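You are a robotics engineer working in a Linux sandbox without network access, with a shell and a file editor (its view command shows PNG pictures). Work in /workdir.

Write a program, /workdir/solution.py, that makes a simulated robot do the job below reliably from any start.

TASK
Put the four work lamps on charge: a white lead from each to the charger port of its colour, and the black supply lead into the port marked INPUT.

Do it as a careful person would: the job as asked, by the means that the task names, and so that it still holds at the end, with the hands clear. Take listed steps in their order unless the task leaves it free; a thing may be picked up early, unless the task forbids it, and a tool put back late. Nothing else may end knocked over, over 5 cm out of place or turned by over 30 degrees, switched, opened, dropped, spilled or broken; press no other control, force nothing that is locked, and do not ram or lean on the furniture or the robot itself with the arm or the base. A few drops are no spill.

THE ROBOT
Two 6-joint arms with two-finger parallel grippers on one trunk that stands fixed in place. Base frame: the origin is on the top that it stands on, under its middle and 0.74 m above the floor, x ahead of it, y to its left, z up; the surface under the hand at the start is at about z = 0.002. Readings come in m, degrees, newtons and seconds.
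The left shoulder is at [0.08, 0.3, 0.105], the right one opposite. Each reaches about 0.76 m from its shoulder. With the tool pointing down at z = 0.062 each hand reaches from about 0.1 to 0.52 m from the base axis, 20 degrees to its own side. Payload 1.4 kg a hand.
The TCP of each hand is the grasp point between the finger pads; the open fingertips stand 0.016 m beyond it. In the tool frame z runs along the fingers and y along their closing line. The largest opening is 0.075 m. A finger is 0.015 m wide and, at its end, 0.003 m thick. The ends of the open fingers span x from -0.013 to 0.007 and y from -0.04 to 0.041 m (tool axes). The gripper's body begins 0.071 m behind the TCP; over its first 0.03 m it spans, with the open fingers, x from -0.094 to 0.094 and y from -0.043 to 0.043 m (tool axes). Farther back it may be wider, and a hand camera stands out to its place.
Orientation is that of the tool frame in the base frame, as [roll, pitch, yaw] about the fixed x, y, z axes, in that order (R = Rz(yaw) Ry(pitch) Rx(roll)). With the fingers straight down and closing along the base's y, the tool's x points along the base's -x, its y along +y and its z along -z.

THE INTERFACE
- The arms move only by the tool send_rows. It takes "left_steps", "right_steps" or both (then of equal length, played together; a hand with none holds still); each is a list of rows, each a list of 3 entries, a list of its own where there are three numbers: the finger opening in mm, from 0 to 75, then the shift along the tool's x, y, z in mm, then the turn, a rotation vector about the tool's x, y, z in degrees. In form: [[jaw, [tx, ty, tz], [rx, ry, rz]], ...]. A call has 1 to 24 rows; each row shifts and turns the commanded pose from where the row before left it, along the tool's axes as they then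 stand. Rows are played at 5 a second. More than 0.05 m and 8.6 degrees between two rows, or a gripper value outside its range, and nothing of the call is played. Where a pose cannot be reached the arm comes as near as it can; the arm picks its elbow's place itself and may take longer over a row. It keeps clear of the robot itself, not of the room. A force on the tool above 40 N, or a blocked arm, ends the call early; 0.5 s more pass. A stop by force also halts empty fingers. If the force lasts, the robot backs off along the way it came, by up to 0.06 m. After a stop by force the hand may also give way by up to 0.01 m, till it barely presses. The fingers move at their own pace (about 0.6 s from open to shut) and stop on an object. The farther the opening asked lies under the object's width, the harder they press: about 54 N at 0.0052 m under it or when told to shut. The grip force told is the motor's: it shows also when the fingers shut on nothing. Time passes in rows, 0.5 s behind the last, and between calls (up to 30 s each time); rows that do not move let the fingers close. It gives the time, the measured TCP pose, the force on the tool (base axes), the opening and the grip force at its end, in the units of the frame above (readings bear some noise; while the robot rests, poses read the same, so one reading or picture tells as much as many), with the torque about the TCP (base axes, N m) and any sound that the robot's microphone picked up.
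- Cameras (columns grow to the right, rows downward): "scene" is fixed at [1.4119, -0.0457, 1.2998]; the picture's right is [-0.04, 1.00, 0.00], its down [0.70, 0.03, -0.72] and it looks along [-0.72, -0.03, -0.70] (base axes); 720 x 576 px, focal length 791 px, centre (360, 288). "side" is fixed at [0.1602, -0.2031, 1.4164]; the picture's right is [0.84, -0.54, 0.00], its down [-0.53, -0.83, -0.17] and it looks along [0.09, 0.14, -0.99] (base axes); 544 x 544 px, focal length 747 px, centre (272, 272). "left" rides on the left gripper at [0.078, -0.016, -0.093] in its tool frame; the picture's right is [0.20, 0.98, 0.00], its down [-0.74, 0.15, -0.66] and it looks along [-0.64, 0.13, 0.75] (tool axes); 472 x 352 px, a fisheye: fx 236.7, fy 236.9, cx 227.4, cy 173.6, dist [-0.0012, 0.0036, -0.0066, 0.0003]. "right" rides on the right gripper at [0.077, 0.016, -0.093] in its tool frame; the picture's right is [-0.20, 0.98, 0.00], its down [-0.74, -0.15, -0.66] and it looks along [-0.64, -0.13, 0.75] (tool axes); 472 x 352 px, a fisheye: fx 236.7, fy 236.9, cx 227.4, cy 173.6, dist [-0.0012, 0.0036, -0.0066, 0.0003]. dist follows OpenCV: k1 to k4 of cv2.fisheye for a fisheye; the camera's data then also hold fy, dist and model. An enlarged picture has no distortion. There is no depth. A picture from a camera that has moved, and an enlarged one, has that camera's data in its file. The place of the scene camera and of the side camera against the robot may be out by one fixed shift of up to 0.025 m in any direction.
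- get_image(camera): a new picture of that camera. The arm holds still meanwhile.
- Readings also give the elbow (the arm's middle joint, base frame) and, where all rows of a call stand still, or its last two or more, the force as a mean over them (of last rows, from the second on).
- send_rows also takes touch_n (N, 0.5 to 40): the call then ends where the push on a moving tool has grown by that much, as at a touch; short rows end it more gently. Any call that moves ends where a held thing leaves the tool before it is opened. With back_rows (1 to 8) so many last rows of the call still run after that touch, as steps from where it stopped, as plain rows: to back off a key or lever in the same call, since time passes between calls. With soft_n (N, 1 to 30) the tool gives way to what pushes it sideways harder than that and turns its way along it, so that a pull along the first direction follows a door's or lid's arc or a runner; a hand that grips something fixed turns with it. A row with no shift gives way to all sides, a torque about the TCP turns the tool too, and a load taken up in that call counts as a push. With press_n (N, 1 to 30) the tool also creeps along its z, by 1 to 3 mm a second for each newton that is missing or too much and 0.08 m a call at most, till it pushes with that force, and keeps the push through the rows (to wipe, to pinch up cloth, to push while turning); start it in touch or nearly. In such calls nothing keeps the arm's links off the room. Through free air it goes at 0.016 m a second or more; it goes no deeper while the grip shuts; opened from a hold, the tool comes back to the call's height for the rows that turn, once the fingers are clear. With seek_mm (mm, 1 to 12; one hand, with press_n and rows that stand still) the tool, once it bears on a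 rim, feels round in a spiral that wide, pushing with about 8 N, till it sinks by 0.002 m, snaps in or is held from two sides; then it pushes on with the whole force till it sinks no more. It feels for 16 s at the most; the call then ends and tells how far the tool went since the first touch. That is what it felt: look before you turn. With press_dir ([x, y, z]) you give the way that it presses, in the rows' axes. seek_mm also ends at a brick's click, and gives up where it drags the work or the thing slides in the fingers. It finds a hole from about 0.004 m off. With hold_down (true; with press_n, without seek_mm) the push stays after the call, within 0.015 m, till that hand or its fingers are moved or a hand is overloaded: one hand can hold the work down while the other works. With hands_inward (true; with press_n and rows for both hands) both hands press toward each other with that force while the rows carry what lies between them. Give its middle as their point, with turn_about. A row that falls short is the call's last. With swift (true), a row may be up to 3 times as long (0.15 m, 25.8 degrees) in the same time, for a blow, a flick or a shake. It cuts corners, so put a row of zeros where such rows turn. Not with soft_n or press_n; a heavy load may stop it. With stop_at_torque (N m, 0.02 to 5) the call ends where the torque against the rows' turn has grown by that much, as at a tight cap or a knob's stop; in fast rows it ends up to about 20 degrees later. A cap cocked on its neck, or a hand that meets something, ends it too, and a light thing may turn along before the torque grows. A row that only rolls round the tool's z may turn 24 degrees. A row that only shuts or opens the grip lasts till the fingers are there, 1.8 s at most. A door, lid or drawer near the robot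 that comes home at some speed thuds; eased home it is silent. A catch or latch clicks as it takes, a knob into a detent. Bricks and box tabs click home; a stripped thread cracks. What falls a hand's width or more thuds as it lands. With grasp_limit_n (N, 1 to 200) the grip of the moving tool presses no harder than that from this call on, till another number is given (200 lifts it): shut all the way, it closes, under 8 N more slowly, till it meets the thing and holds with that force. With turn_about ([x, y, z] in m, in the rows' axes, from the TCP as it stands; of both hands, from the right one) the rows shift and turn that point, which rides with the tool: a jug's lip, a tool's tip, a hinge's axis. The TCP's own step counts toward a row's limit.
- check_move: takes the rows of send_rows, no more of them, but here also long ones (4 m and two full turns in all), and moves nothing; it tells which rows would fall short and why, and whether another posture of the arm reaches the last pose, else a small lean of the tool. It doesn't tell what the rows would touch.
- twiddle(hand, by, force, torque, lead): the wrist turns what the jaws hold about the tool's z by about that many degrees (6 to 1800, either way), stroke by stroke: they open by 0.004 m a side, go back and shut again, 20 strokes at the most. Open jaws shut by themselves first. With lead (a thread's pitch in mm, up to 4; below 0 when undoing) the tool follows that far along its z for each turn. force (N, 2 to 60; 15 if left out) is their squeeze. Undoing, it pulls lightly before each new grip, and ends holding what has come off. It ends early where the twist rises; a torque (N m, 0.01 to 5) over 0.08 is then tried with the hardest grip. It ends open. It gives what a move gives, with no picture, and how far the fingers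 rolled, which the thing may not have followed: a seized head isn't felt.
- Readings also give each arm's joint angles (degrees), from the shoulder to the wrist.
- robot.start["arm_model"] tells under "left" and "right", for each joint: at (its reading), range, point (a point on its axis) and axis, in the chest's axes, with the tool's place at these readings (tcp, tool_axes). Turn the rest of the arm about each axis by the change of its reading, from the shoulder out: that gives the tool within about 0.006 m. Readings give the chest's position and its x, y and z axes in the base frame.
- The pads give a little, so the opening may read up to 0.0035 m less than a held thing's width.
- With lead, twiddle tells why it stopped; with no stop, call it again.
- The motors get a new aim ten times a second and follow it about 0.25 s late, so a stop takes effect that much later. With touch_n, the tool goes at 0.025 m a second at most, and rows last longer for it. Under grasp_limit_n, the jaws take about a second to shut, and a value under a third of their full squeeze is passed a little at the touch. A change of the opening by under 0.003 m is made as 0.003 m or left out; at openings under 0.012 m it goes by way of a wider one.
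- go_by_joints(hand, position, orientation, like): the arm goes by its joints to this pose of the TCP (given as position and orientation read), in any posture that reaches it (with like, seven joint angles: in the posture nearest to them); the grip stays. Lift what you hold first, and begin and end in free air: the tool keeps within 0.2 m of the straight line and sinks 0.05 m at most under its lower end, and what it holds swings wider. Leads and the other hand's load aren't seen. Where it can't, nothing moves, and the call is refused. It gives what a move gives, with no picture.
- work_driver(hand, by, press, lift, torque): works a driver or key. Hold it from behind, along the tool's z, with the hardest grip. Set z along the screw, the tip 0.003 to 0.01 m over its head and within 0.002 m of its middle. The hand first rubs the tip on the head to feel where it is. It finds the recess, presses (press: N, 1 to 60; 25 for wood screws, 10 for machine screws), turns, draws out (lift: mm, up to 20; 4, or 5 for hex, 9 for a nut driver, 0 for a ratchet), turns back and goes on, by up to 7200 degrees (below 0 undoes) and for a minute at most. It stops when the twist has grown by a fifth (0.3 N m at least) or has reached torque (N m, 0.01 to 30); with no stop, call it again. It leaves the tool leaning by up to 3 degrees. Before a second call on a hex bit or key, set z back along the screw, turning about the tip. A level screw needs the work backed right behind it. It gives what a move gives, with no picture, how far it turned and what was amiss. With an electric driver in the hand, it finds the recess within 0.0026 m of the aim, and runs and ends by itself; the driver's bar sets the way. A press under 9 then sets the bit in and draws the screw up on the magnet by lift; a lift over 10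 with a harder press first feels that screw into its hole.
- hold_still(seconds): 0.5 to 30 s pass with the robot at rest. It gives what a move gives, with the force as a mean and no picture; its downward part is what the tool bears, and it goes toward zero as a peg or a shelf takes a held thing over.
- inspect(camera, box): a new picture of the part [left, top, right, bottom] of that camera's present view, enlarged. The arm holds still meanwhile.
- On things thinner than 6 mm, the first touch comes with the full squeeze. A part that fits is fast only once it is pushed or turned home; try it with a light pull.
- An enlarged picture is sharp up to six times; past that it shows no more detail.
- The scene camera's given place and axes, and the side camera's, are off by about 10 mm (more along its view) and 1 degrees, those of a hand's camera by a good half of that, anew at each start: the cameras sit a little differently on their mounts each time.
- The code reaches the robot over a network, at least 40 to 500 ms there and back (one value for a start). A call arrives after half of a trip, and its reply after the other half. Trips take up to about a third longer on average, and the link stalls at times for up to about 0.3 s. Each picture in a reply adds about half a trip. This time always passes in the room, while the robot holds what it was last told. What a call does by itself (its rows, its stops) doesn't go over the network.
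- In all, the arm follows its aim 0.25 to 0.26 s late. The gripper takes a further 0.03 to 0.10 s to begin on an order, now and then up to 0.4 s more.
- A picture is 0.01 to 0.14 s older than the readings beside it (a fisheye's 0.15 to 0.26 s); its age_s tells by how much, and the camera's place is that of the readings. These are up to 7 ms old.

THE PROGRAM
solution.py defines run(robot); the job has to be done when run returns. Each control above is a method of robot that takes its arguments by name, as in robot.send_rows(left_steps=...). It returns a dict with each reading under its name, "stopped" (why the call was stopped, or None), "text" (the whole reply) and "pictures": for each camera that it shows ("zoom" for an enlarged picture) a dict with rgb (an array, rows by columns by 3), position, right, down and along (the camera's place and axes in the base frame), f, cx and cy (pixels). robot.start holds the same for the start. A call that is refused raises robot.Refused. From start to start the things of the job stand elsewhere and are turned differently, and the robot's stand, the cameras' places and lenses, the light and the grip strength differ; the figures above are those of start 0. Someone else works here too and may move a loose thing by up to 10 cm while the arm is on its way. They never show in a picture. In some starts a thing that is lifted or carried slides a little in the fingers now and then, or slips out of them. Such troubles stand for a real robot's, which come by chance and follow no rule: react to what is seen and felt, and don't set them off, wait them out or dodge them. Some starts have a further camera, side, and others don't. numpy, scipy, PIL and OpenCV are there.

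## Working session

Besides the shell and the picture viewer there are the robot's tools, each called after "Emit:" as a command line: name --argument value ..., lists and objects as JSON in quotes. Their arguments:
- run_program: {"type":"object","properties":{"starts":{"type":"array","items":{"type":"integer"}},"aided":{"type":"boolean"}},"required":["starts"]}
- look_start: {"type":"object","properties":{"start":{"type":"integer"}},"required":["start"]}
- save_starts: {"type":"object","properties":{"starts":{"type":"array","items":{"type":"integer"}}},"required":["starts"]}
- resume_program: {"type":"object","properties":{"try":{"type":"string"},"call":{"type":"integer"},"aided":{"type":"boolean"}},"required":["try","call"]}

Start 0 reads:
t: 0.0
left_position: [0.3971, 0.2949, 0.1149]
left_orientation: [-179.5, -0.7, -179.7]
left_ft_force: [-0.2, -0.4, 0.2]
left_torque: [-0.04, -0.03, 0.01]
left_finger_gap: 0.0749
left_grip_force: 0.1
left_joint angles: [0.5, 25.1, 0.0, 76.3, 79.3, 89.4, 0.8]
left_elbow: [0.192, 0.2991, 0.3438]
right_position: [0.3977, -0.2946, 0.1221]
right_orientation: [179.4, -1.1, 179.9]
right_ft_force: [0.3, 0.5, -0.5]
right_torque: [0.03, -0.03, 0.01]
right_finger_gap: 0.0749
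right_grip_force: 0.2
right_joint angles: [0.5, 25.8, 0.0, 73.7, 81.6, 89.4, 0.7]
right_elbow: [0.1949, -0.2991, 0.343]
chest position: [-0.0001, 0.0, 0.105]
chest axes: [[1.0, 0.0, 0.0], [0.0, 1.0, 0.0], [0.0, 0.0, 1.0]]
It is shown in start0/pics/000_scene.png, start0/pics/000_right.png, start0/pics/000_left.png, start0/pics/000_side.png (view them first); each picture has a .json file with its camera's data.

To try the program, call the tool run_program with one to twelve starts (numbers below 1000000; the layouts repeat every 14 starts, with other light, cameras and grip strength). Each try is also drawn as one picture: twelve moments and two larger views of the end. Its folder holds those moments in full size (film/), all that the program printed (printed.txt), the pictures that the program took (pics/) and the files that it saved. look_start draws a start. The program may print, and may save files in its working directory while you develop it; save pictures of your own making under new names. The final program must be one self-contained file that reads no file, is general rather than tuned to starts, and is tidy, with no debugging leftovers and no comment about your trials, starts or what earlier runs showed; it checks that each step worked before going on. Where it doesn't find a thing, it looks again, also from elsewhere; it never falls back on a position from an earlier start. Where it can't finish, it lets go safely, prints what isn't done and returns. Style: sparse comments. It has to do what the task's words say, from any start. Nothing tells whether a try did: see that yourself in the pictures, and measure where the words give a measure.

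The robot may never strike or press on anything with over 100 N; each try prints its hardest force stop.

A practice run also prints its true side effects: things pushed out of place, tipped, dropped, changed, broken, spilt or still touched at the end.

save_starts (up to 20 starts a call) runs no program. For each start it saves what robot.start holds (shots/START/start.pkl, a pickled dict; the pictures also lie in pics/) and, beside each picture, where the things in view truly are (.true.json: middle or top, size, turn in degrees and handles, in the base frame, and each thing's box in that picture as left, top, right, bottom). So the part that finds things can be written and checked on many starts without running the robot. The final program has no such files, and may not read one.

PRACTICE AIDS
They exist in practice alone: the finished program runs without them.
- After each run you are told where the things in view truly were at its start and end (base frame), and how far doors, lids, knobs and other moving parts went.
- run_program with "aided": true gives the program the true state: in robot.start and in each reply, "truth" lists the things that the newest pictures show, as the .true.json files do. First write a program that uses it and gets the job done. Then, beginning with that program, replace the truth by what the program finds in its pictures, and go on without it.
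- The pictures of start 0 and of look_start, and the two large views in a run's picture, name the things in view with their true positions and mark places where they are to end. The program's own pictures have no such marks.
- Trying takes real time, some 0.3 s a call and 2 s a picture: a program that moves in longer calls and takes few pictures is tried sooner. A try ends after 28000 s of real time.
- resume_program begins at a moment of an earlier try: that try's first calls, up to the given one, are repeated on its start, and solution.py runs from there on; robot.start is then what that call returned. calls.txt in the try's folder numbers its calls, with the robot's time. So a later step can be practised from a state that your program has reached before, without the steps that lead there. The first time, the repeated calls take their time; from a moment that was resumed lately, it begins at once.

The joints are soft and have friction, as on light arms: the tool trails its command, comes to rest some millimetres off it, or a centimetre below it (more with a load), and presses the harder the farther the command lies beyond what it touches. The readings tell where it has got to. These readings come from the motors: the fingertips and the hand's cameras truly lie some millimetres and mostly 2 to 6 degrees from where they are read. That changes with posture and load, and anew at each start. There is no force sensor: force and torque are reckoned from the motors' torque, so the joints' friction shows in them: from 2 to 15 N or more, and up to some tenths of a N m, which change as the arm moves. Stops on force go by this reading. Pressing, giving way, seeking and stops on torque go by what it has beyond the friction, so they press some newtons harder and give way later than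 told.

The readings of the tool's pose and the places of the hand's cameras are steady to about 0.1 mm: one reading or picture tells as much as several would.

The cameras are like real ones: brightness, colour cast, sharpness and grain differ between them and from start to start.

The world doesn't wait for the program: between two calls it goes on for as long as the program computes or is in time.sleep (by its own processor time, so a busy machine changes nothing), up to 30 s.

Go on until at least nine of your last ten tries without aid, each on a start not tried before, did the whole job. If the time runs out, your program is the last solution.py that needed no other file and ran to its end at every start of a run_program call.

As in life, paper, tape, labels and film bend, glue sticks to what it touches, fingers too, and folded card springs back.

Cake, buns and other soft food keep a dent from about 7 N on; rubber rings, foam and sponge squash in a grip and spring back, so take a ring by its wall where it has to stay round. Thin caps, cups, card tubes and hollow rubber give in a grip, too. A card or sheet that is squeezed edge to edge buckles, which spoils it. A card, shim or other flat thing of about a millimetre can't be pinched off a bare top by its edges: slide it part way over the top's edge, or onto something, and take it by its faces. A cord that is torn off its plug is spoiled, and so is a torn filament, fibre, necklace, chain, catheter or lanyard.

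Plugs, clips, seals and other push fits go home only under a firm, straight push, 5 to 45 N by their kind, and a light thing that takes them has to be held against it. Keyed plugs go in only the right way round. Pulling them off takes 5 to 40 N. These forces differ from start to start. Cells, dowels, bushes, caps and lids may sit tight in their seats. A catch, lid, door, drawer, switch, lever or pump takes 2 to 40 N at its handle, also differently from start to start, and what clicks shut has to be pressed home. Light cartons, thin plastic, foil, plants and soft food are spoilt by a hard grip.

```bash
cd /workdir; ls -laR . | head -50; nproc; free -g; python3 -c "import cv2, numpy, scipy; print(cv2.__version__, numpy.__version__, scipy.__version__)"; for f in start0/pics/*.json; do echo $f; cat $f; echo; done
```

```text
.:
total 16
drwxr-xr-x  4 agent agent 4096 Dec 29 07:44 .
drwxr-xr-x 22 root  root  4096 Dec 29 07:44 ..
drwxr-xr-x  2 agent agent 4096 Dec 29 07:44 pics
drwxr-xr-x  3 agent agent 4096 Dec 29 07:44 start0

./pics:
total 8
drwxr-xr-x 2 agent agent 4096 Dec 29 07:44 .
drwxr-xr-x 4 agent agent 4096 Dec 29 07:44 ..

./start0:
total 12
drwxr-xr-x 3 agent agent 4096 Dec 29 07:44 .
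drwxr-xr-x 4 agent agent 4096 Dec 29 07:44 ..
drwxr-xr-x 2 agent agent 4096 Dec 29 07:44 pics

./start0/pics:
total 1520
drwxr-xr-x 2 agent agent   4096 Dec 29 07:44 .
drwxr-xr-x 3 agent agent   4096 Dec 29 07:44 ..
-rw-r--r-- 1 agent agent    273 Jan  1  1970 000_left.json
-rw-r--r-- 1 agent agent 218568 Jan  1  1970 000_left.png
-rw-r--r-- 1 agent agent    277 Jan  1  1970 000_right.json
-rw-r--r-- 1 agent agent 244563 Jan  1  1970 000_right.png
-rw-r--r-- 1 agent agent    199 Jan  1  1970 000_scene.json
-rw-r--r-- 1 agent agent 574545 Jan  1  1970 000_scene.png
-rw-r--r-- 1 agent agent    198 Jan  1  1970 000_side.json
-rw-r--r-- 1 agent agent 484212 Jan  1  1970 000_side.png
2
               total        used        free      shared  buff/cache   available
Mem:               3           0           3           0           0           3
Swap:              0           0           0
4.12.0 2.3.5 1.16.1
start0/pics/000_left.json
{"position": [0.3213, 0.2795, 0.21], "right": [-0.2075, 0.9782, -0.006], "down": [0.7457, 0.1621, 0.6462], "along": [0.6331, 0.1296, -0.7631], "f": 236.7, "cx": 227.4, "cy": 173.6, "fy": 236.9, "dist": [-0.0012, 0.0036, -0.0066, 0.0003], "model": "fisheye", "age_s": 0.182}
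start0/pics/000_right.json
{"position": [0.3222, -0.2797, 0.2182], "right": [0.2059, 0.9786, 0.0067], "down": [0.7506, -0.1624, 0.6406], "along": [0.6279, -0.1268, -0.7679], "f": 236.7, "cx": 227.4, "cy": 173.6, "fy": 236.9, "dist": [-0.0012, 0.0036, -0.0066, 0.0003], "model": "fisheye", "age_s": 0.181}
start0/pics/000_scene.json
{"position": [1.4119, -0.0457, 1.2998], "right": [-0.0421, 0.9991, 0.0], "down": [0.6961, 0.0294, -0.7173], "along": [-0.7167, -0.0302, -0.6967], "f": 791.3, "cx": 360.0, "cy": 288.0, "age_s": 0.112}
start0/pics/000_side.json
{"position": [0.1602, -0.2031, 1.4164], "right": [0.8413, -0.5406, 0.0], "down": [-0.533, -0.8294, -0.1675], "along": [0.0905, 0.1409, -0.9859], "f": 747.3, "cx": 272.0, "cy": 272.0, "age_s": 0.107}
```

View /workdir/start0/pics/000_scene.png

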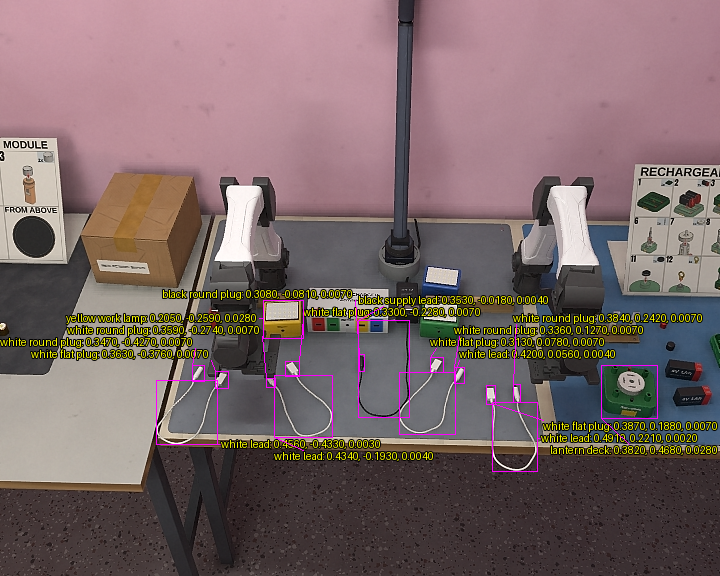

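View /workdir/start0/pics/000_side.png

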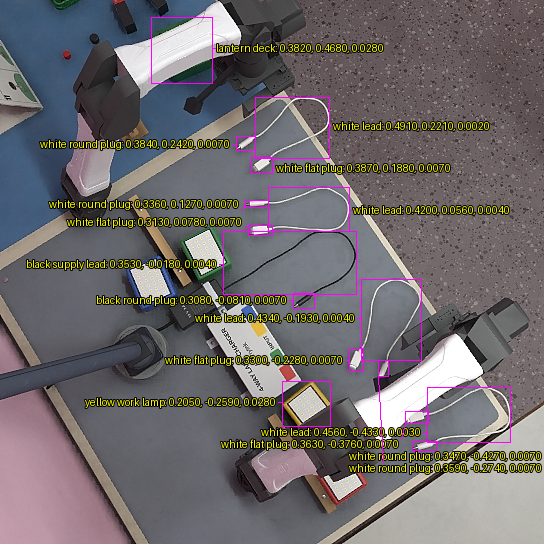

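View /workdir/start0/pics/000_left.png

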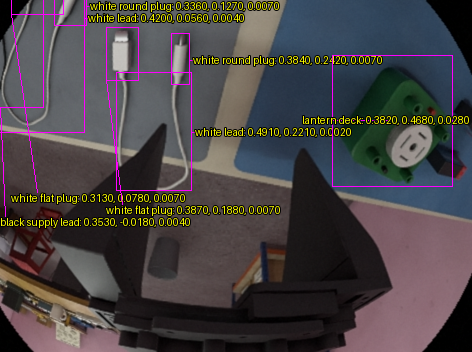

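View /workdir/start0/pics/000_right.png

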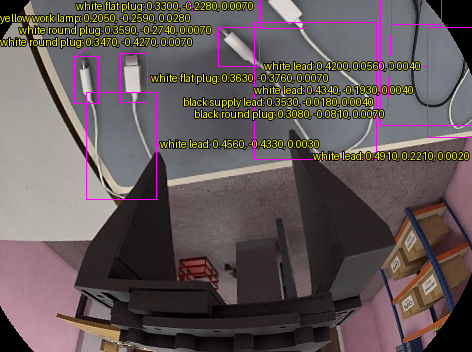

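Emit:
save_starts --starts '[0,1,2,3,4,5,6,7,8,9,10,11,12,13]'

```text
shots/0: start.pkl, pics/000_scene.true.json, pics/000_right.true.json, pics/000_left.true.json, pics/000_side.true.json
shots/1: start.pkl, pics/000_scene.true.json, pics/000_right.true.json, pics/000_left.true.json, pics/000_side.true.json
shots/2: start.pkl, pics/000_scene.true.json, pics/000_right.true.json, pics/000_left.true.json, pics/000_side.true.json
shots/3: start.pkl, pics/000_scene.true.json, pics/000_right.true.json, pics/000_left.true.json, pics/000_side.true.json
shots/4: start.pkl, pics/000_scene.true.json, pics/000_right.true.json, pics/000_left.true.json, pics/000_side.true.json
shots/5: start.pkl, pics/000_scene.true.json, pics/000_right.true.json, pics/000_left.true.json, pics/000_side.true.json
shots/6: start.pkl, pics/000_scene.true.json, pics/000_right.true.json, pics/000_left.true.json, pics/000_side.true.json
shots/7: start.pkl, pics/000_scene.true.json, pics/000_right.true.json, pics/000_left.true.json, pics/000_side.true.json
shots/8: start.pkl, pics/000_scene.true.json, pics/000_right.true.json, pics/000_left.true.json, pics/000_side.true.json
shots/9: start.pkl, pics/000_scene.true.json, pics/000_right.true.json, pics/000_left.true.json, pics/000_side.true.json
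shots/10: start.pkl, pics/000_scene.true.json, pics/000_right.true.json, pics/000_left.true.json, pics/000_side.true.json
shots/11: start.pkl, pics/000_scene.true.json, pics/000_right.true.json, pics/000_left.true.json, pics/000_side.true.json
shots/12: start.pkl, pics/000_scene.true.json, pics/000_right.true.json, pics/000_left.true.json, pics/000_side.true.json
shots/13: start.pkl, pics/000_scene.true.json, pics/000_right.true.json, pics/000_left.true.json, pics/000_side.true.json
```

```bash
cd /workdir; ls shots/0 shots/0/pics; python3 -c "
import json
for c in ['scene','side','left']:
    d=json.load(open(f'shots/0/pics/000_{c}.true.json'))
    print(c, type(d))
    if isinstance(d,dict):
        for k,v in d.items(): print(k, v if not isinstance(v,list) else '\n'.join(map(str,v)))
    else:
        for x in d: print(x)
import pickle
s=pickle.load(open('shots/0/start.pkl','rb'))
for k,v in s.items():
    if k=='pictures':
        for c,p in v.items(): print(c,{kk:(vv if kk!='rgb' else vv.shape) for kk,vv in p.items()})
    else: print(k,v)
"
```

```text
shots/0:
pics
start.pkl

shots/0/pics:
000_left.json
000_left.png
000_left.true.json
000_right.json
000_right.png
000_right.true.json
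000_scene.json
000_scene.png
000_scene.true.json
000_side.json
000_side.png
000_side.true.json
scene <class 'dict'>
time_s 0.0
things {'name': 'white lead', 'centre': [0.456, -0.433, 0.003], 'corners': [[0.367, -0.434, 0.007], [0.498, -0.483, 0.002], [0.52, -0.424, 0.003], [0.383, -0.382, 0.007]], 'top_z': 0.007, 'box': [156, 380, 217, 444]}
{'name': 'white flat plug', 'centre': [0.363, -0.376, 0.007], 'size': [0.016, 0.009, 0.045], 'yaw': 73.0, 'tilt': 90, 'foot_top_z': [0.002, 0.011], 'box': [215, 371, 228, 388]}
{'name': 'white round plug', 'centre': [0.347, -0.427, 0.007], 'size': [0.01, 0.01, 0.046], 'yaw': 73.0, 'tilt': 90, 'foot_top_z': [0.002, 0.012], 'box': [192, 365, 204, 381]}
{'name': 'white lead', 'centre': [0.434, -0.193, 0.004], 'corners': [[0.347, -0.217, 0.007], [0.377, -0.263, 0.007], [0.499, -0.194, 0.004], [0.471, -0.14, 0.004]], 'top_z': 0.007, 'box': [274, 375, 332, 437]}
{'name': 'white flat plug', 'centre': [0.33, -0.228, 0.007], 'size': [0.016, 0.009, 0.045], 'yaw': 123.0, 'tilt': 90, 'foot_top_z': [0.002, 0.011], 'box': [285, 361, 299, 376]}
{'name': 'white round plug', 'centre': [0.359, -0.274, 0.007], 'size': [0.01, 0.01, 0.046], 'yaw': 123.0, 'tilt': 90, 'foot_top_z': [0.002, 0.012], 'box': [266, 378, 275, 387]}
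{'name': 'white lead', 'centre': [0.42, 0.056, 0.004], 'corners': [[0.331, 0.069, 0.007], [0.456, 0.002, 0.004], [0.484, 0.05, 0.004], [0.355, 0.118, 0.007]], 'top_z': 0.007, 'box': [399, 372, 455, 434]}
{'name': 'white flat plug', 'centre': [0.313, 0.078, 0.007], 'size': [0.016, 0.009, 0.045], 'yaw': 64.0, 'tilt': 90, 'foot_top_z': [0.002, 0.011], 'box': [430, 357, 443, 372]}
{'name': 'white round plug', 'centre': [0.336, 0.127, 0.007], 'size': [0.01, 0.01, 0.046], 'yaw': 64.0, 'tilt': 90, 'foot_top_z': [0.002, 0.012], 'box': [454, 367, 464, 383]}
{'name': 'white lead', 'centre': [0.491, 0.221, 0.002], 'corners': [[0.405, 0.243, 0.007], [0.408, 0.189, 0.007], [0.549, 0.193, -0.002], [0.55, 0.248, -0.002]], 'top_z': 0.007, 'box': [492, 402, 537, 471]}
{'name': 'white flat plug', 'centre': [0.387, 0.188, 0.007], 'size': [0.016, 0.009, 0.045], 'yaw': 93.0, 'tilt': 90, 'foot_top_z': [0.002, 0.011], 'box': [486, 385, 495, 404]}
{'name': 'white round plug', 'centre': [0.384, 0.242, 0.007], 'size': [0.01, 0.01, 0.046], 'yaw': 93.0, 'tilt': 90, 'foot_top_z': [0.002, 0.012], 'box': [513, 384, 520, 402]}
{'name': 'black supply lead', 'centre': [0.353, -0.018, 0.004], 'corners': [[0.191, 0.018, 0.014], [0.191, 0.018, 0.014], [0.438, -0.066, 0.004], [0.437, -0.007, 0.004]], 'top_z': 0.014, 'box': [358, 320, 409, 417]}
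{'name': 'black round plug', 'centre': [0.308, -0.081, 0.007], 'size': [0.01, 0.01, 0.046], 'yaw': 92.0, 'tilt': 90, 'foot_top_z': [0.002, 0.012], 'box': [359, 354, 364, 371]}
{'name': 'lantern deck', 'centre': [0.382, 0.468, 0.028], 'size': [0.1, 0.1, 0.052], 'yaw': 82.0, 'tilt': 0, 'foot_top_z': [0.002, 0.054], 'box': [601, 365, 657, 418]}
{'name': 'yellow work lamp', 'centre': [0.205, -0.259, 0.028], 'size': [0.084, 0.07, 0.052], 'yaw': 95.0, 'tilt': 0, 'foot_top_z': [0.002, 0.054], 'box': [263, 300, 303, 338]}
side <class 'dict'>
time_s 0.0
things {'name': 'white lead', 'centre': [0.456, -0.433, 0.003], 'corners': [[0.367, -0.434, 0.007], [0.498, -0.483, 0.002], [0.52, -0.424, 0.003], [0.383, -0.382, 0.007]], 'top_z': 0.007, 'box': [427, 387, 510, 442]}
{'name': 'white flat plug', 'centre': [0.363, -0.376, 0.007], 'size': [0.016, 0.009, 0.045], 'yaw': 73.0, 'tilt': 90, 'foot_top_z': [0.002, 0.011], 'box': [405, 411, 428, 423]}
{'name': 'white round plug', 'centre': [0.347, -0.427, 0.007], 'size': [0.01, 0.01, 0.046], 'yaw': 73.0, 'tilt': 90, 'foot_top_z': [0.002, 0.012], 'box': [412, 441, 436, 450]}
{'name': 'white lead', 'centre': [0.434, -0.193, 0.004], 'corners': [[0.347, -0.217, 0.007], [0.377, -0.263, 0.007], [0.499, -0.194, 0.004], [0.471, -0.14, 0.004]], 'top_z': 0.007, 'box': [361, 279, 421, 360]}
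{'name': 'white flat plug', 'centre': [0.33, -0.228, 0.007], 'size': [0.016, 0.009, 0.045], 'yaw': 123.0, 'tilt': 90, 'foot_top_z': [0.002, 0.011], 'box': [349, 348, 363, 371]}
{'name': 'white round plug', 'centre': [0.359, -0.274, 0.007], 'size': [0.01, 0.01, 0.046], 'yaw': 123.0, 'tilt': 90, 'foot_top_z': [0.002, 0.012], 'box': [378, 360, 388, 376]}
{'name': 'white lead', 'centre': [0.42, 0.056, 0.004], 'corners': [[0.331, 0.069, 0.007], [0.456, 0.002, 0.004], [0.484, 0.05, 0.004], [0.355, 0.118, 0.007]], 'top_z': 0.007, 'box': [268, 187, 349, 231]}
{'name': 'white flat plug', 'centre': [0.313, 0.078, 0.007], 'size': [0.016, 0.009, 0.045], 'yaw': 64.0, 'tilt': 90, 'foot_top_z': [0.002, 0.011], 'box': [248, 225, 272, 235]}
{'name': 'white round plug', 'centre': [0.336, 0.127, 0.007], 'size': [0.01, 0.01, 0.046], 'yaw': 64.0, 'tilt': 90, 'foot_top_z': [0.002, 0.012], 'box': [245, 200, 268, 207]}
{'name': 'white lead', 'centre': [0.491, 0.221, 0.002], 'corners': [[0.405, 0.243, 0.007], [0.408, 0.189, 0.007], [0.549, 0.193, -0.002], [0.55, 0.248, -0.002]], 'top_z': 0.007, 'box': [255, 97, 329, 158]}
{'name': 'white flat plug', 'centre': [0.387, 0.188, 0.007], 'size': [0.016, 0.009, 0.045], 'yaw': 93.0, 'tilt': 90, 'foot_top_z': [0.002, 0.011], 'box': [251, 157, 272, 173]}
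{'name': 'white round plug', 'centre': [0.384, 0.242, 0.007], 'size': [0.01, 0.01, 0.046], 'yaw': 93.0, 'tilt': 90, 'foot_top_z': [0.002, 0.012], 'box': [236, 136, 255, 150]}
{'name': 'black supply lead', 'centre': [0.353, -0.018, 0.004], 'corners': [[0.191, 0.018, 0.014], [0.191, 0.018, 0.014], [0.438, -0.066, 0.004], [0.437, -0.007, 0.004]], 'top_z': 0.014, 'box': [223, 231, 356, 294]}
{'name': 'black round plug', 'centre': [0.308, -0.081, 0.007], 'size': [0.01, 0.01, 0.046], 'yaw': 92.0, 'tilt': 90, 'foot_top_z': [0.002, 0.012], 'box': [293, 293, 314, 308]}
{'name': 'lantern deck', 'centre': [0.382, 0.468, 0.028], 'size': [0.1, 0.1, 0.052], 'yaw': 82.0, 'tilt': 0, 'foot_top_z': [0.002, 0.054], 'box': [151, 17, 212, 83]}
{'name': 'yellow work lamp', 'centre': [0.205, -0.259, 0.028], 'size': [0.084, 0.07, 0.052], 'yaw': 95.0, 'tilt': 0, 'foot_top_z': [0.002, 0.054], 'box': [282, 381, 330, 426]}
left <class 'dict'>
time_s 0.0
things {'name': 'white lead', 'centre': [0.456, -0.433, 0.003], 'corners': [[0.367, -0.434, 0.007], [0.498, -0.483, 0.002], [0.52, -0.424, 0.003], [0.383, -0.382, 0.007]], 'top_z': 0.007}
{'name': 'white flat plug', 'centre': [0.363, -0.376, 0.007], 'size': [0.016, 0.009, 0.045], 'yaw': 73.0, 'tilt': 90, 'foot_top_z': [0.002, 0.011]}
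{'name': 'white round plug', 'centre': [0.347, -0.427, 0.007], 'size': [0.01, 0.01, 0.046], 'yaw': 73.0, 'tilt': 90, 'foot_top_z': [0.002, 0.012]}
{'name': 'white lead', 'centre': [0.434, -0.193, 0.004], 'corners': [[0.347, -0.217, 0.007], [0.377, -0.263, 0.007], [0.499, -0.194, 0.004], [0.471, -0.14, 0.004]], 'top_z': 0.007}
{'name': 'white flat plug', 'centre': [0.33, -0.228, 0.007], 'size': [0.016, 0.009, 0.045], 'yaw': 123.0, 'tilt': 90, 'foot_top_z': [0.002, 0.011]}
{'name': 'white round plug', 'centre': [0.359, -0.274, 0.007], 'size': [0.01, 0.01, 0.046], 'yaw': 123.0, 'tilt': 90, 'foot_top_z': [0.002, 0.012]}
{'name': 'white lead', 'centre': [0.42, 0.056, 0.004], 'corners': [[0.331, 0.069, 0.007], [0.456, 0.002, 0.004], [0.484, 0.05, 0.004], [0.355, 0.118, 0.007]], 'top_z': 0.007, 'box': [-7, -21, 84, 132]}
{'name': 'white flat plug', 'centre': [0.313, 0.078, 0.007], 'size': [0.016, 0.009, 0.045], 'yaw': 64.0, 'tilt': 90, 'foot_top_z': [0.002, 0.011], 'box': [11, -49, 63, 14]}
{'name': 'white round plug', 'centre': [0.336, 0.127, 0.007], 'size': [0.01, 0.01, 0.046], 'yaw': 64.0, 'tilt': 90, 'foot_top_z': [0.002, 0.012], 'box': [54, -23, 86, 25]}
{'name': 'white lead', 'centre': [0.491, 0.221, 0.002], 'corners': [[0.405, 0.243, 0.007], [0.408, 0.189, 0.007], [0.549, 0.193, -0.002], [0.55, 0.248, -0.002]], 'top_z': 0.007, 'box': [116, 72, 191, 190]}
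{'name': 'white flat plug', 'centre': [0.387, 0.188, 0.007], 'size': [0.016, 0.009, 0.045], 'yaw': 93.0, 'tilt': 90, 'foot_top_z': [0.002, 0.011], 'box': [106, 27, 138, 80]}
{'name': 'white round plug', 'centre': [0.384, 0.242, 0.007], 'size': [0.01, 0.01, 0.046], 'yaw': 93.0, 'tilt': 90, 'foot_top_z': [0.002, 0.012], 'box': [171, 33, 189, 84]}
{'name': 'black supply lead', 'centre': [0.353, -0.018, 0.004], 'corners': [[0.191, 0.018, 0.014], [0.191, 0.018, 0.014], [0.438, -0.066, 0.004], [0.437, -0.007, 0.004]], 'top_z': 0.014, 'box': [-33, -25, 43, 107]}
{'name': 'black round plug', 'centre': [0.308, -0.081, 0.007], 'size': [0.01, 0.01, 0.046], 'yaw': 92.0, 'tilt': 90, 'foot_top_z': [0.002, 0.012]}
{'name': 'lantern deck', 'centre': [0.382, 0.468, 0.028], 'size': [0.1, 0.1, 0.052], 'yaw': 82.0, 'tilt': 0, 'foot_top_z': [0.002, 0.054], 'box': [332, 55, 452, 186]}
{'name': 'yellow work lamp', 'centre': [0.205, -0.259, 0.028], 'size': [0.084, 0.07, 0.052], 'yaw': 95.0, 'tilt': 0, 'foot_top_z': [0.002, 0.054]}
stopped None
text t: 0.0
left_position: [0.3971, 0.2949, 0.1149]
left_orientation: [-179.5, -0.7, -179.7]
left_ft_force: [-0.2, -0.4, 0.2]
left_torque: [-0.04, -0.03, 0.01]
left_finger_gap: 0.0749
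left_grip_force: 0.1
left_joint angles: [0.5, 25.1, 0.0, 76.3, 79.3, 89.4, 0.8]
left_elbow: [0.192, 0.2991, 0.3438]
right_position: [0.3977, -0.2946, 0.1221]
right_orientation: [179.4, -1.1, 179.9]
right_ft_force: [0.3, 0.5, -0.5]
right_torque: [0.03, -0.03, 0.01]
right_finger_gap: 0.0749
right_grip_force: 0.2
right_joint angles: [0.5, 25.8, 0.0, 73.7, 81.6, 89.4, 0.7]
right_elbow: [0.1949, -0.2991, 0.343]
chest position: [-0.0001, 0.0, 0.105]
chest axes: [[1.0, 0.0, 0.0], [0.0, 1.0, 0.0], [0.0, 0.0, 1.0]]
t 0.0
left_position [0.3971, 0.2949, 0.1149]
left_orientation [-179.5, -0.7, -179.7]
left_ft_force [-0.2, -0.4, 0.2]
left_torque [-0.04, -0.03, 0.01]
left_finger_gap 0.0749
left_grip_force 0.1
left_joint angles [0.5, 25.1, 0.0, 76.3, 79.3, 89.4, 0.8]
left_elbow [0.192, 0.2991, 0.3438]
right_position [0.3977, -0.2946, 0.1221]
right_orientation [179.4, -1.1, 179.9]
right_ft_force [0.3, 0.5, -0.5]
right_torque [0.03, -0.03, 0.01]
right_finger_gap 0.0749
right_grip_force 0.2
right_joint angles [0.5, 25.8, 0.0, 73.7, 81.6, 89.4, 0.7]
right_elbow [0.1949, -0.2991, 0.343]
chest position [-0.0001, 0.0, 0.105]
chest axes [[1.0, 0.0, 0.0], [0.0, 1.0, 0.0], [0.0, 0.0, 1.0]]
scene {'position': array([ 1.4119, -0.0457,  1.2998]), 'right': array([-0.0421,  0.9991,  0.    ]), 'down': array([ 0.6961,  0.0294, -0.7173]), 'along': array([-0.7167, -0.0302, -0.6967]), 'f': 791.3, 'cx': 360.0, 'cy': 288.0, 'age_s': 0.112, 'rgb': (576, 720, 3)}
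right {'position': array([ 0.3222, -0.2797,  0.2182]), 'right': array([0.2059, 0.9786, 0.0067]), 'down': array([ 0.7506, -0.1624,  0.6406]), 'along': array([ 0.6279, -0.1268, -0.7679]), 'f': 236.7, 'cx': 227.4, 'cy': 173.6, 'fy': 236.9, 'dist': array([-0.0012,  0.0036, -0.0066,  0.0003]), 'model': 'fisheye', 'age_s': 0.181, 'rgb': (352, 472, 3)}
left {'position': array([0.3213, 0.2795, 0.21  ]), 'right': array([-0.2075,  0.9782, -0.006 ]), 'down': array([0.7457, 0.1621, 0.6462]), 'along': array([ 0.6331,  0.1296, -0.7631]), 'f': 236.7, 'cx': 227.4, 'cy': 173.6, 'fy': 236.9, 'dist': array([-0.0012,  0.0036, -0.0066,  0.0003]), 'model': 'fisheye', 'age_s': 0.182, 'rgb': (352, 472, 3)}
side {'position': array([ 0.1602, -0.2031,  1.4164]), 'right': array([ 0.8413, -0.5406,  0.    ]), 'down': array([-0.533 , -0.8294, -0.1675]), 'along': array([ 0.0905,  0.1409, -0.9859]), 'f': 747.3, 'cx': 272.0, 'cy': 272.0, 'age_s': 0.107, 'rgb': (544, 544, 3)}
arm_model {'left': {'at': [0.49, 25.09, 0.0, 76.28, 79.32, 89.44, 0.8], 'range': [[-148.0, 173.0], [-88.0, 118.0], [0.0, 0.0], [2.0, 175.0], [-88.0, 88.0], [2.0, 178.0], [-118.0, 118.0]], 'point': [[0.06, 0.3, -0.0409], [0.08, 0.2998, 0.0], [0.08, 0.2998, 0.0], [0.192, 0.2988, 0.2391], [0.444, 0.2967, 0.2496], [0.4826, 0.2964, 0.1751], [0.4426, 0.2964, 0.1403]], 'axis': [[0.0, 0.0, -1.0], [0.0086, 1.0, 0.0], [0.0, 0.0, 0.0], [0.0086, 1.0, 0.0], [0.0086, 1.0, 0.0], [0.9999, -0.0086, -0.0121], [0.0122, 0.0096, 0.9999]], 'slides': [False, False, False, False, False, False, False], 'tcp': [0.3971, 0.2949, 0.0099], 'tool_axes': [[-0.9999, -0.0054, 0.0122], [-0.0055, 0.9999, -0.0095], [-0.0122, -0.0096, -0.9999]]}, 'right': {'at': [0.53, 25.78, 0.0, 73.68, 81.64, 89.39, 0.66], 'range': [[-148.0, 173.0], [-88.0, 118.0], [0.0, 0.0], [2.0, 175.0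], [-88.0, 88.0], [2.0, 178.0], [-118.0, 118.0]], 'point': [[0.06, -0.3, -0.0409], [0.08, -0.2998, 0.0], [0.08, -0.2998, 0.0], [0.1948, -0.2987, 0.2378], [0.4464, -0.2964, 0.2566], [0.4844, -0.2961, 0.1819], [0.4442, -0.2961, 0.1474]], 'axis': [[0.0, 0.0, 1.0], [-0.0092, 1.0, 0.0], [0.0, 0.0, 0.0], [-0.0092, 1.0, 0.0], [-0.0092, 1.0, 0.0], [-0.9998, -0.0092, 0.0193], [-0.0194, 0.0104, -0.9998]], 'slides': [False, False, False, False, False, False, False], 'tcp': [0.3977, -0.2946, 0.0172], 'tool_axes': [[-0.9998, 0.0023, 0.0194], [0.0025, 0.9999, 0.0104], [-0.0194, 0.0104, -0.9998]]}}
```

View /workdir/shots/0/pics/000_scene.png

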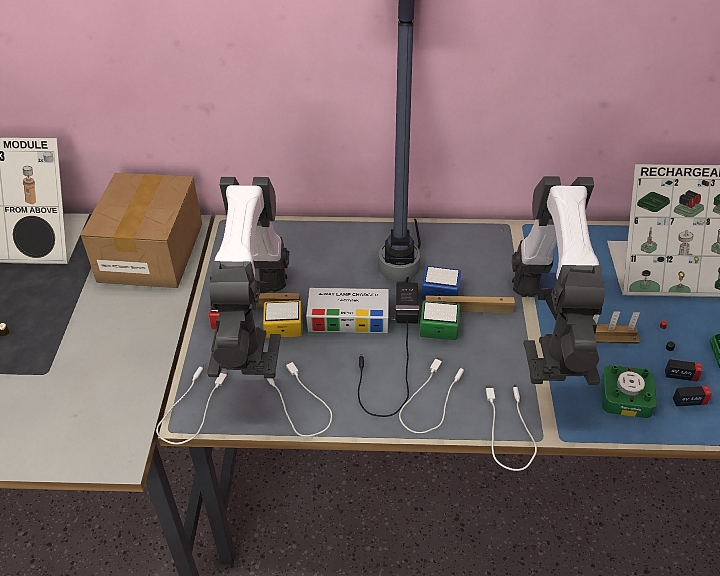

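```bash
cd /workdir; mkdir -p v; cat > mont.py <<'E'
import sys, cv2, numpy as np
def mont(imgs, cols, out):
    h=max(i.shape[0] for i in imgs); w=max(i.shape[1] for i in imgs)
    rows=(len(imgs)+cols-1)//cols
    M=np.zeros((rows*h,cols*w,3),np.uint8)
    for k,i in enumerate(imgs):
        M[(k//cols)*h:(k//cols)*h+i.shape[0],(k%cols)*w:(k%cols)*w+i.shape[1]]=i
    cv2.imwrite(out,M)
E
python3 -c "
from mont import *
ims=[]
for s in range(14):
    i=cv2.imread(f'shots/{s}/pics/000_scene.png'); print(i.shape)
    cv2.putText(i,str(s),(10,30),0,1,(0,255,255),2)
    ims.append(i)
mont(ims[:4],2,'v/a.png');mont(ims[4:8],2,'v/b.png');mont(ims[8:14],2,'v/c.png')
"; cat shots/*/pics/000_scene.json; echo;  cat shots/*/pics/000_side.json
```

```text
(576, 720, 3)
(576, 720, 3)
(576, 720, 3)
(576, 720, 3)
(576, 720, 3)
(576, 720, 3)
(576, 720, 3)
(576, 720, 3)
(576, 720, 3)
(576, 720, 3)
(576, 720, 3)
(576, 720, 3)
(576, 720, 3)
(576, 720, 3)
{"position": [1.4119, -0.0457, 1.2998], "right": [-0.0421, 0.9991, 0.0], "down": [0.6961, 0.0294, -0.7173], "along": [-0.7167, -0.0302, -0.6967], "f": 791.3, "cx": 360.0, "cy": 288.0, "age_s": 0.112}{"position": [0.7001, 0.0923, 0.8729], "right": [-0.3435, 0.9392, 0.0], "down": [0.781, 0.2856, -0.5554], "along": [-0.5216, -0.1907, -0.8316], "f": 627.2, "cx": 360.0, "cy": 288.0, "age_s": 0.115}{"position": [1.1858, 0.2385, 0.8591], "right": [-0.3547, 0.935, 0.0], "down": [0.5624, 0.2134, -0.7988], "along": [-0.7469, -0.2833, -0.6016], "f": 791.3, "cx": 360.0, "cy": 288.0, "age_s": 0.098}{"position": [1.5478, 0.3373, 0.9404], "right": [-0.307, 0.9517, 0.0], "down": [0.4823, 0.1556, -0.8621], "along": [-0.8205, -0.2647, -0.5067], "f": 791.3, "cx": 360.0, "cy": 288.0, "age_s": 0.064}{"position": [1.3323, -0.0389, 1.3286], "right": [-0.042, 0.9991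, 0.0], "down": [0.7218, 0.0304, -0.6915], "along": [-0.6909, -0.0291, -0.7224], "f": 791.3, "cx": 360.0, "cy": 288.0, "age_s": 0.046}{"position": [1.4034, -0.1222, 1.2438], "right": [0.0395, 0.9992, 0.0], "down": [0.6774, -0.0268, -0.7351], "along": [-0.7346, 0.0291, -0.6779], "f": 791.3, "cx": 360.0, "cy": 288.0, "age_s": 0.109}{"position": [0.7083, 0.1762, 0.7921], "right": [-0.4645, 0.8856, 0.0], "down": [0.6835, 0.3585, -0.6359], "along": [-0.5631, -0.2954, -0.7718], "f": 648.6, "cx": 360.0, "cy": 288.0, "age_s": 0.086}{"position": [1.4709, -0.2591, 1.1168], "right": [0.1513, 0.9885, 0.0], "down": [0.5987, -0.0916, -0.7957], "along": [-0.7865, 0.1204, -0.6057], "f": 791.3, "cx": 360.0, "cy": 288.0, "age_s": 0.025}{"position": [0.8598, 0.3814, 0.5537], "right": [-0.6608, 0.7505, 0.0], "down": [0.3472, 0.3057, -0.8866], "along": [-0.6654, -0.5859, -0.4626], "f": 791.3, "cx": 360.0, "cy": 288.0, "age_s": 0.033}{"position": [0.8962, -0.0301, 0.6837], "right": [-0.0408, 0.9992, 0.0], "down": [0.6351, 0.026, -0.772], "along": [-0.7714, -0.0315, -0.6356], "f": 688.8, "cx": 360.0, "cy": 288.0, "age_s": 0.084}{"position": [0.9536, -0.0661, 0.5977], "right": [-0.0216, 0.9998, 0.0], "down": [0.5469, 0.0118, -0.8371], "along": [-0.8369, -0.0181, -0.547], "f": 638.1, "cx": 360.0, "cy": 288.0, "age_s": 0.107}{"position": [0.9154, 0.3037, 0.4738], "right": [-0.4731, 0.881, 0.0], "down": [0.35, 0.1879, -0.9177], "along": [-0.8085, -0.4341, -0.3973], "f": 738.0, "cx": 360.0, "cy": 288.0, "age_s": 0.049}{"position": [0.8699, 0.4407, 0.3283], "right": [-0.636, 0.7717, 0.0], "down": [0.1905, 0.157, -0.969], "along": [-0.7478, -0.6163, -0.2469], "f": 765.6, "cx": 360.0, "cy": 288.0, "age_s": 0.046}{"position": [1.1456, 0.0768, 0.8699], "right": [-0.1653, 0.9862, 0.0], "down": [0.5972, 0.1001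, -0.7958], "along": [-0.7848, -0.1315, -0.6056], "f": 791.3, "cx": 360.0, "cy": 288.0, "age_s": 0.091}
{"position": [0.1602, -0.2031, 1.4164], "right": [0.8413, -0.5406, 0.0], "down": [-0.533, -0.8294, -0.1675], "along": [0.0905, 0.1409, -0.9859], "f": 747.3, "cx": 272.0, "cy": 272.0, "age_s": 0.107}{"position": [0.1321, 0.0654, 1.0266], "right": [-0.4021, -0.9156, 0.0], "down": [-0.9008, 0.3956, -0.179], "along": [0.1639, -0.072, -0.9839], "f": 594.2, "cx": 272.0, "cy": 272.0, "age_s": 0.096}{"position": [0.1436, 0.122, 1.0309], "right": [-0.8971, -0.4418, 0.0], "down": [-0.4278, 0.8688, -0.2492], "along": [0.1101, -0.2235, -0.9685], "f": 600.5, "cx": 272.0, "cy": 272.0, "age_s": 0.109}{"position": [0.2015, 0.2112, 0.981], "right": [-0.9895, 0.1446, 0.0], "down": [0.1402, 0.9595, -0.2444], "along": [-0.0353, -0.2419, -0.9697], "f": 640.7, "cx": 272.0, "cy": 272.0, "age_s": 0.095}{"position": [0.4559, 0.1485, 0.98], "right": [-0.7441, 0.668, 0.0], "down": [0.6334, 0.7056, -0.3178], "along": [-0.2123, -0.2365, -0.9482], "f": 635.5, "cx": 272.0, "cy": 272.0, "age_s": 0.031}{"position": [0.2397, -0.0102, 1.0301], "right": [-0.9698, 0.244, 0.0], "down": [0.243, 0.9658, -0.0901], "along": [-0.022, -0.0874, -0.9959], "f": 478.8, "cx": 272.0, "cy": 272.0, "age_s": 0.11}{"position": [0.1539, 0.101, 0.9987], "right": [-0.9382, -0.3462, 0.0], "down": [-0.3387, 0.9179, -0.2068], "along": [0.0716, -0.194, -0.9784], "f": 574.5, "cx": 272.0, "cy": 272.0, "age_s": 0.085}{"position": [0.2447, 0.2009, 0.993], "right": [-0.966, 0.2585, 0.0], "down": [0.2513, 0.9391, -0.2342], "along": [-0.0605, -0.2262, -0.9722], "f": 657.0, "cx": 272.0, "cy": 272.0, "age_s": 0.037}{"position": [0.5342, -0.1424, 1.3907], "right": [0.0318, 0.9995, 0.0], "down": [0.9589, -0.0305, -0.282], "along": [-0.2819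, 0.009, -0.9594], "f": 711.9, "cx": 272.0, "cy": 272.0, "age_s": 0.034}{"position": [0.245, 0.0201, 1.0299], "right": [-0.9495, -0.3137, 0.0], "down": [-0.3117, 0.9437, -0.111], "along": [0.0348, -0.1054, -0.9938], "f": 500.2, "cx": 272.0, "cy": 272.0, "age_s": 0.113}{"position": [0.1136, 0.023, 1.0337], "right": [-0.0403, -0.9992, 0.0], "down": [-0.9903, 0.0399, -0.1328], "along": [0.1327, -0.0053, -0.9911], "f": 574.6, "cx": 272.0, "cy": 272.0, "age_s": 0.06}{"position": [0.1825, 0.1048, 1.0105], "right": [-0.9962, 0.0867, 0.0], "down": [0.0861, 0.9896, -0.1155], "along": [-0.01, -0.1151, -0.9933], "f": 629.1, "cx": 272.0, "cy": 272.0, "age_s": 0.023}{"position": [0.1698, 0.0631, 1.0283], "right": [-0.9995, -0.0318, 0.0], "down": [-0.0317, 0.9949, -0.0954], "along": [0.003, -0.0954, -0.9954], "f": 618.0, "cx": 272.0, "cy": 272.0, "age_s": 0.051}{"position": [0.2435, 0.0111, 1.0245], "right": [-0.807, 0.5905, 0.0], "down": [0.5866, 0.8017, -0.115], "along": [-0.0679, -0.0928, -0.9934], "f": 462.9, "cx": 272.0, "cy": 272.0, "age_s": 0.064}
```

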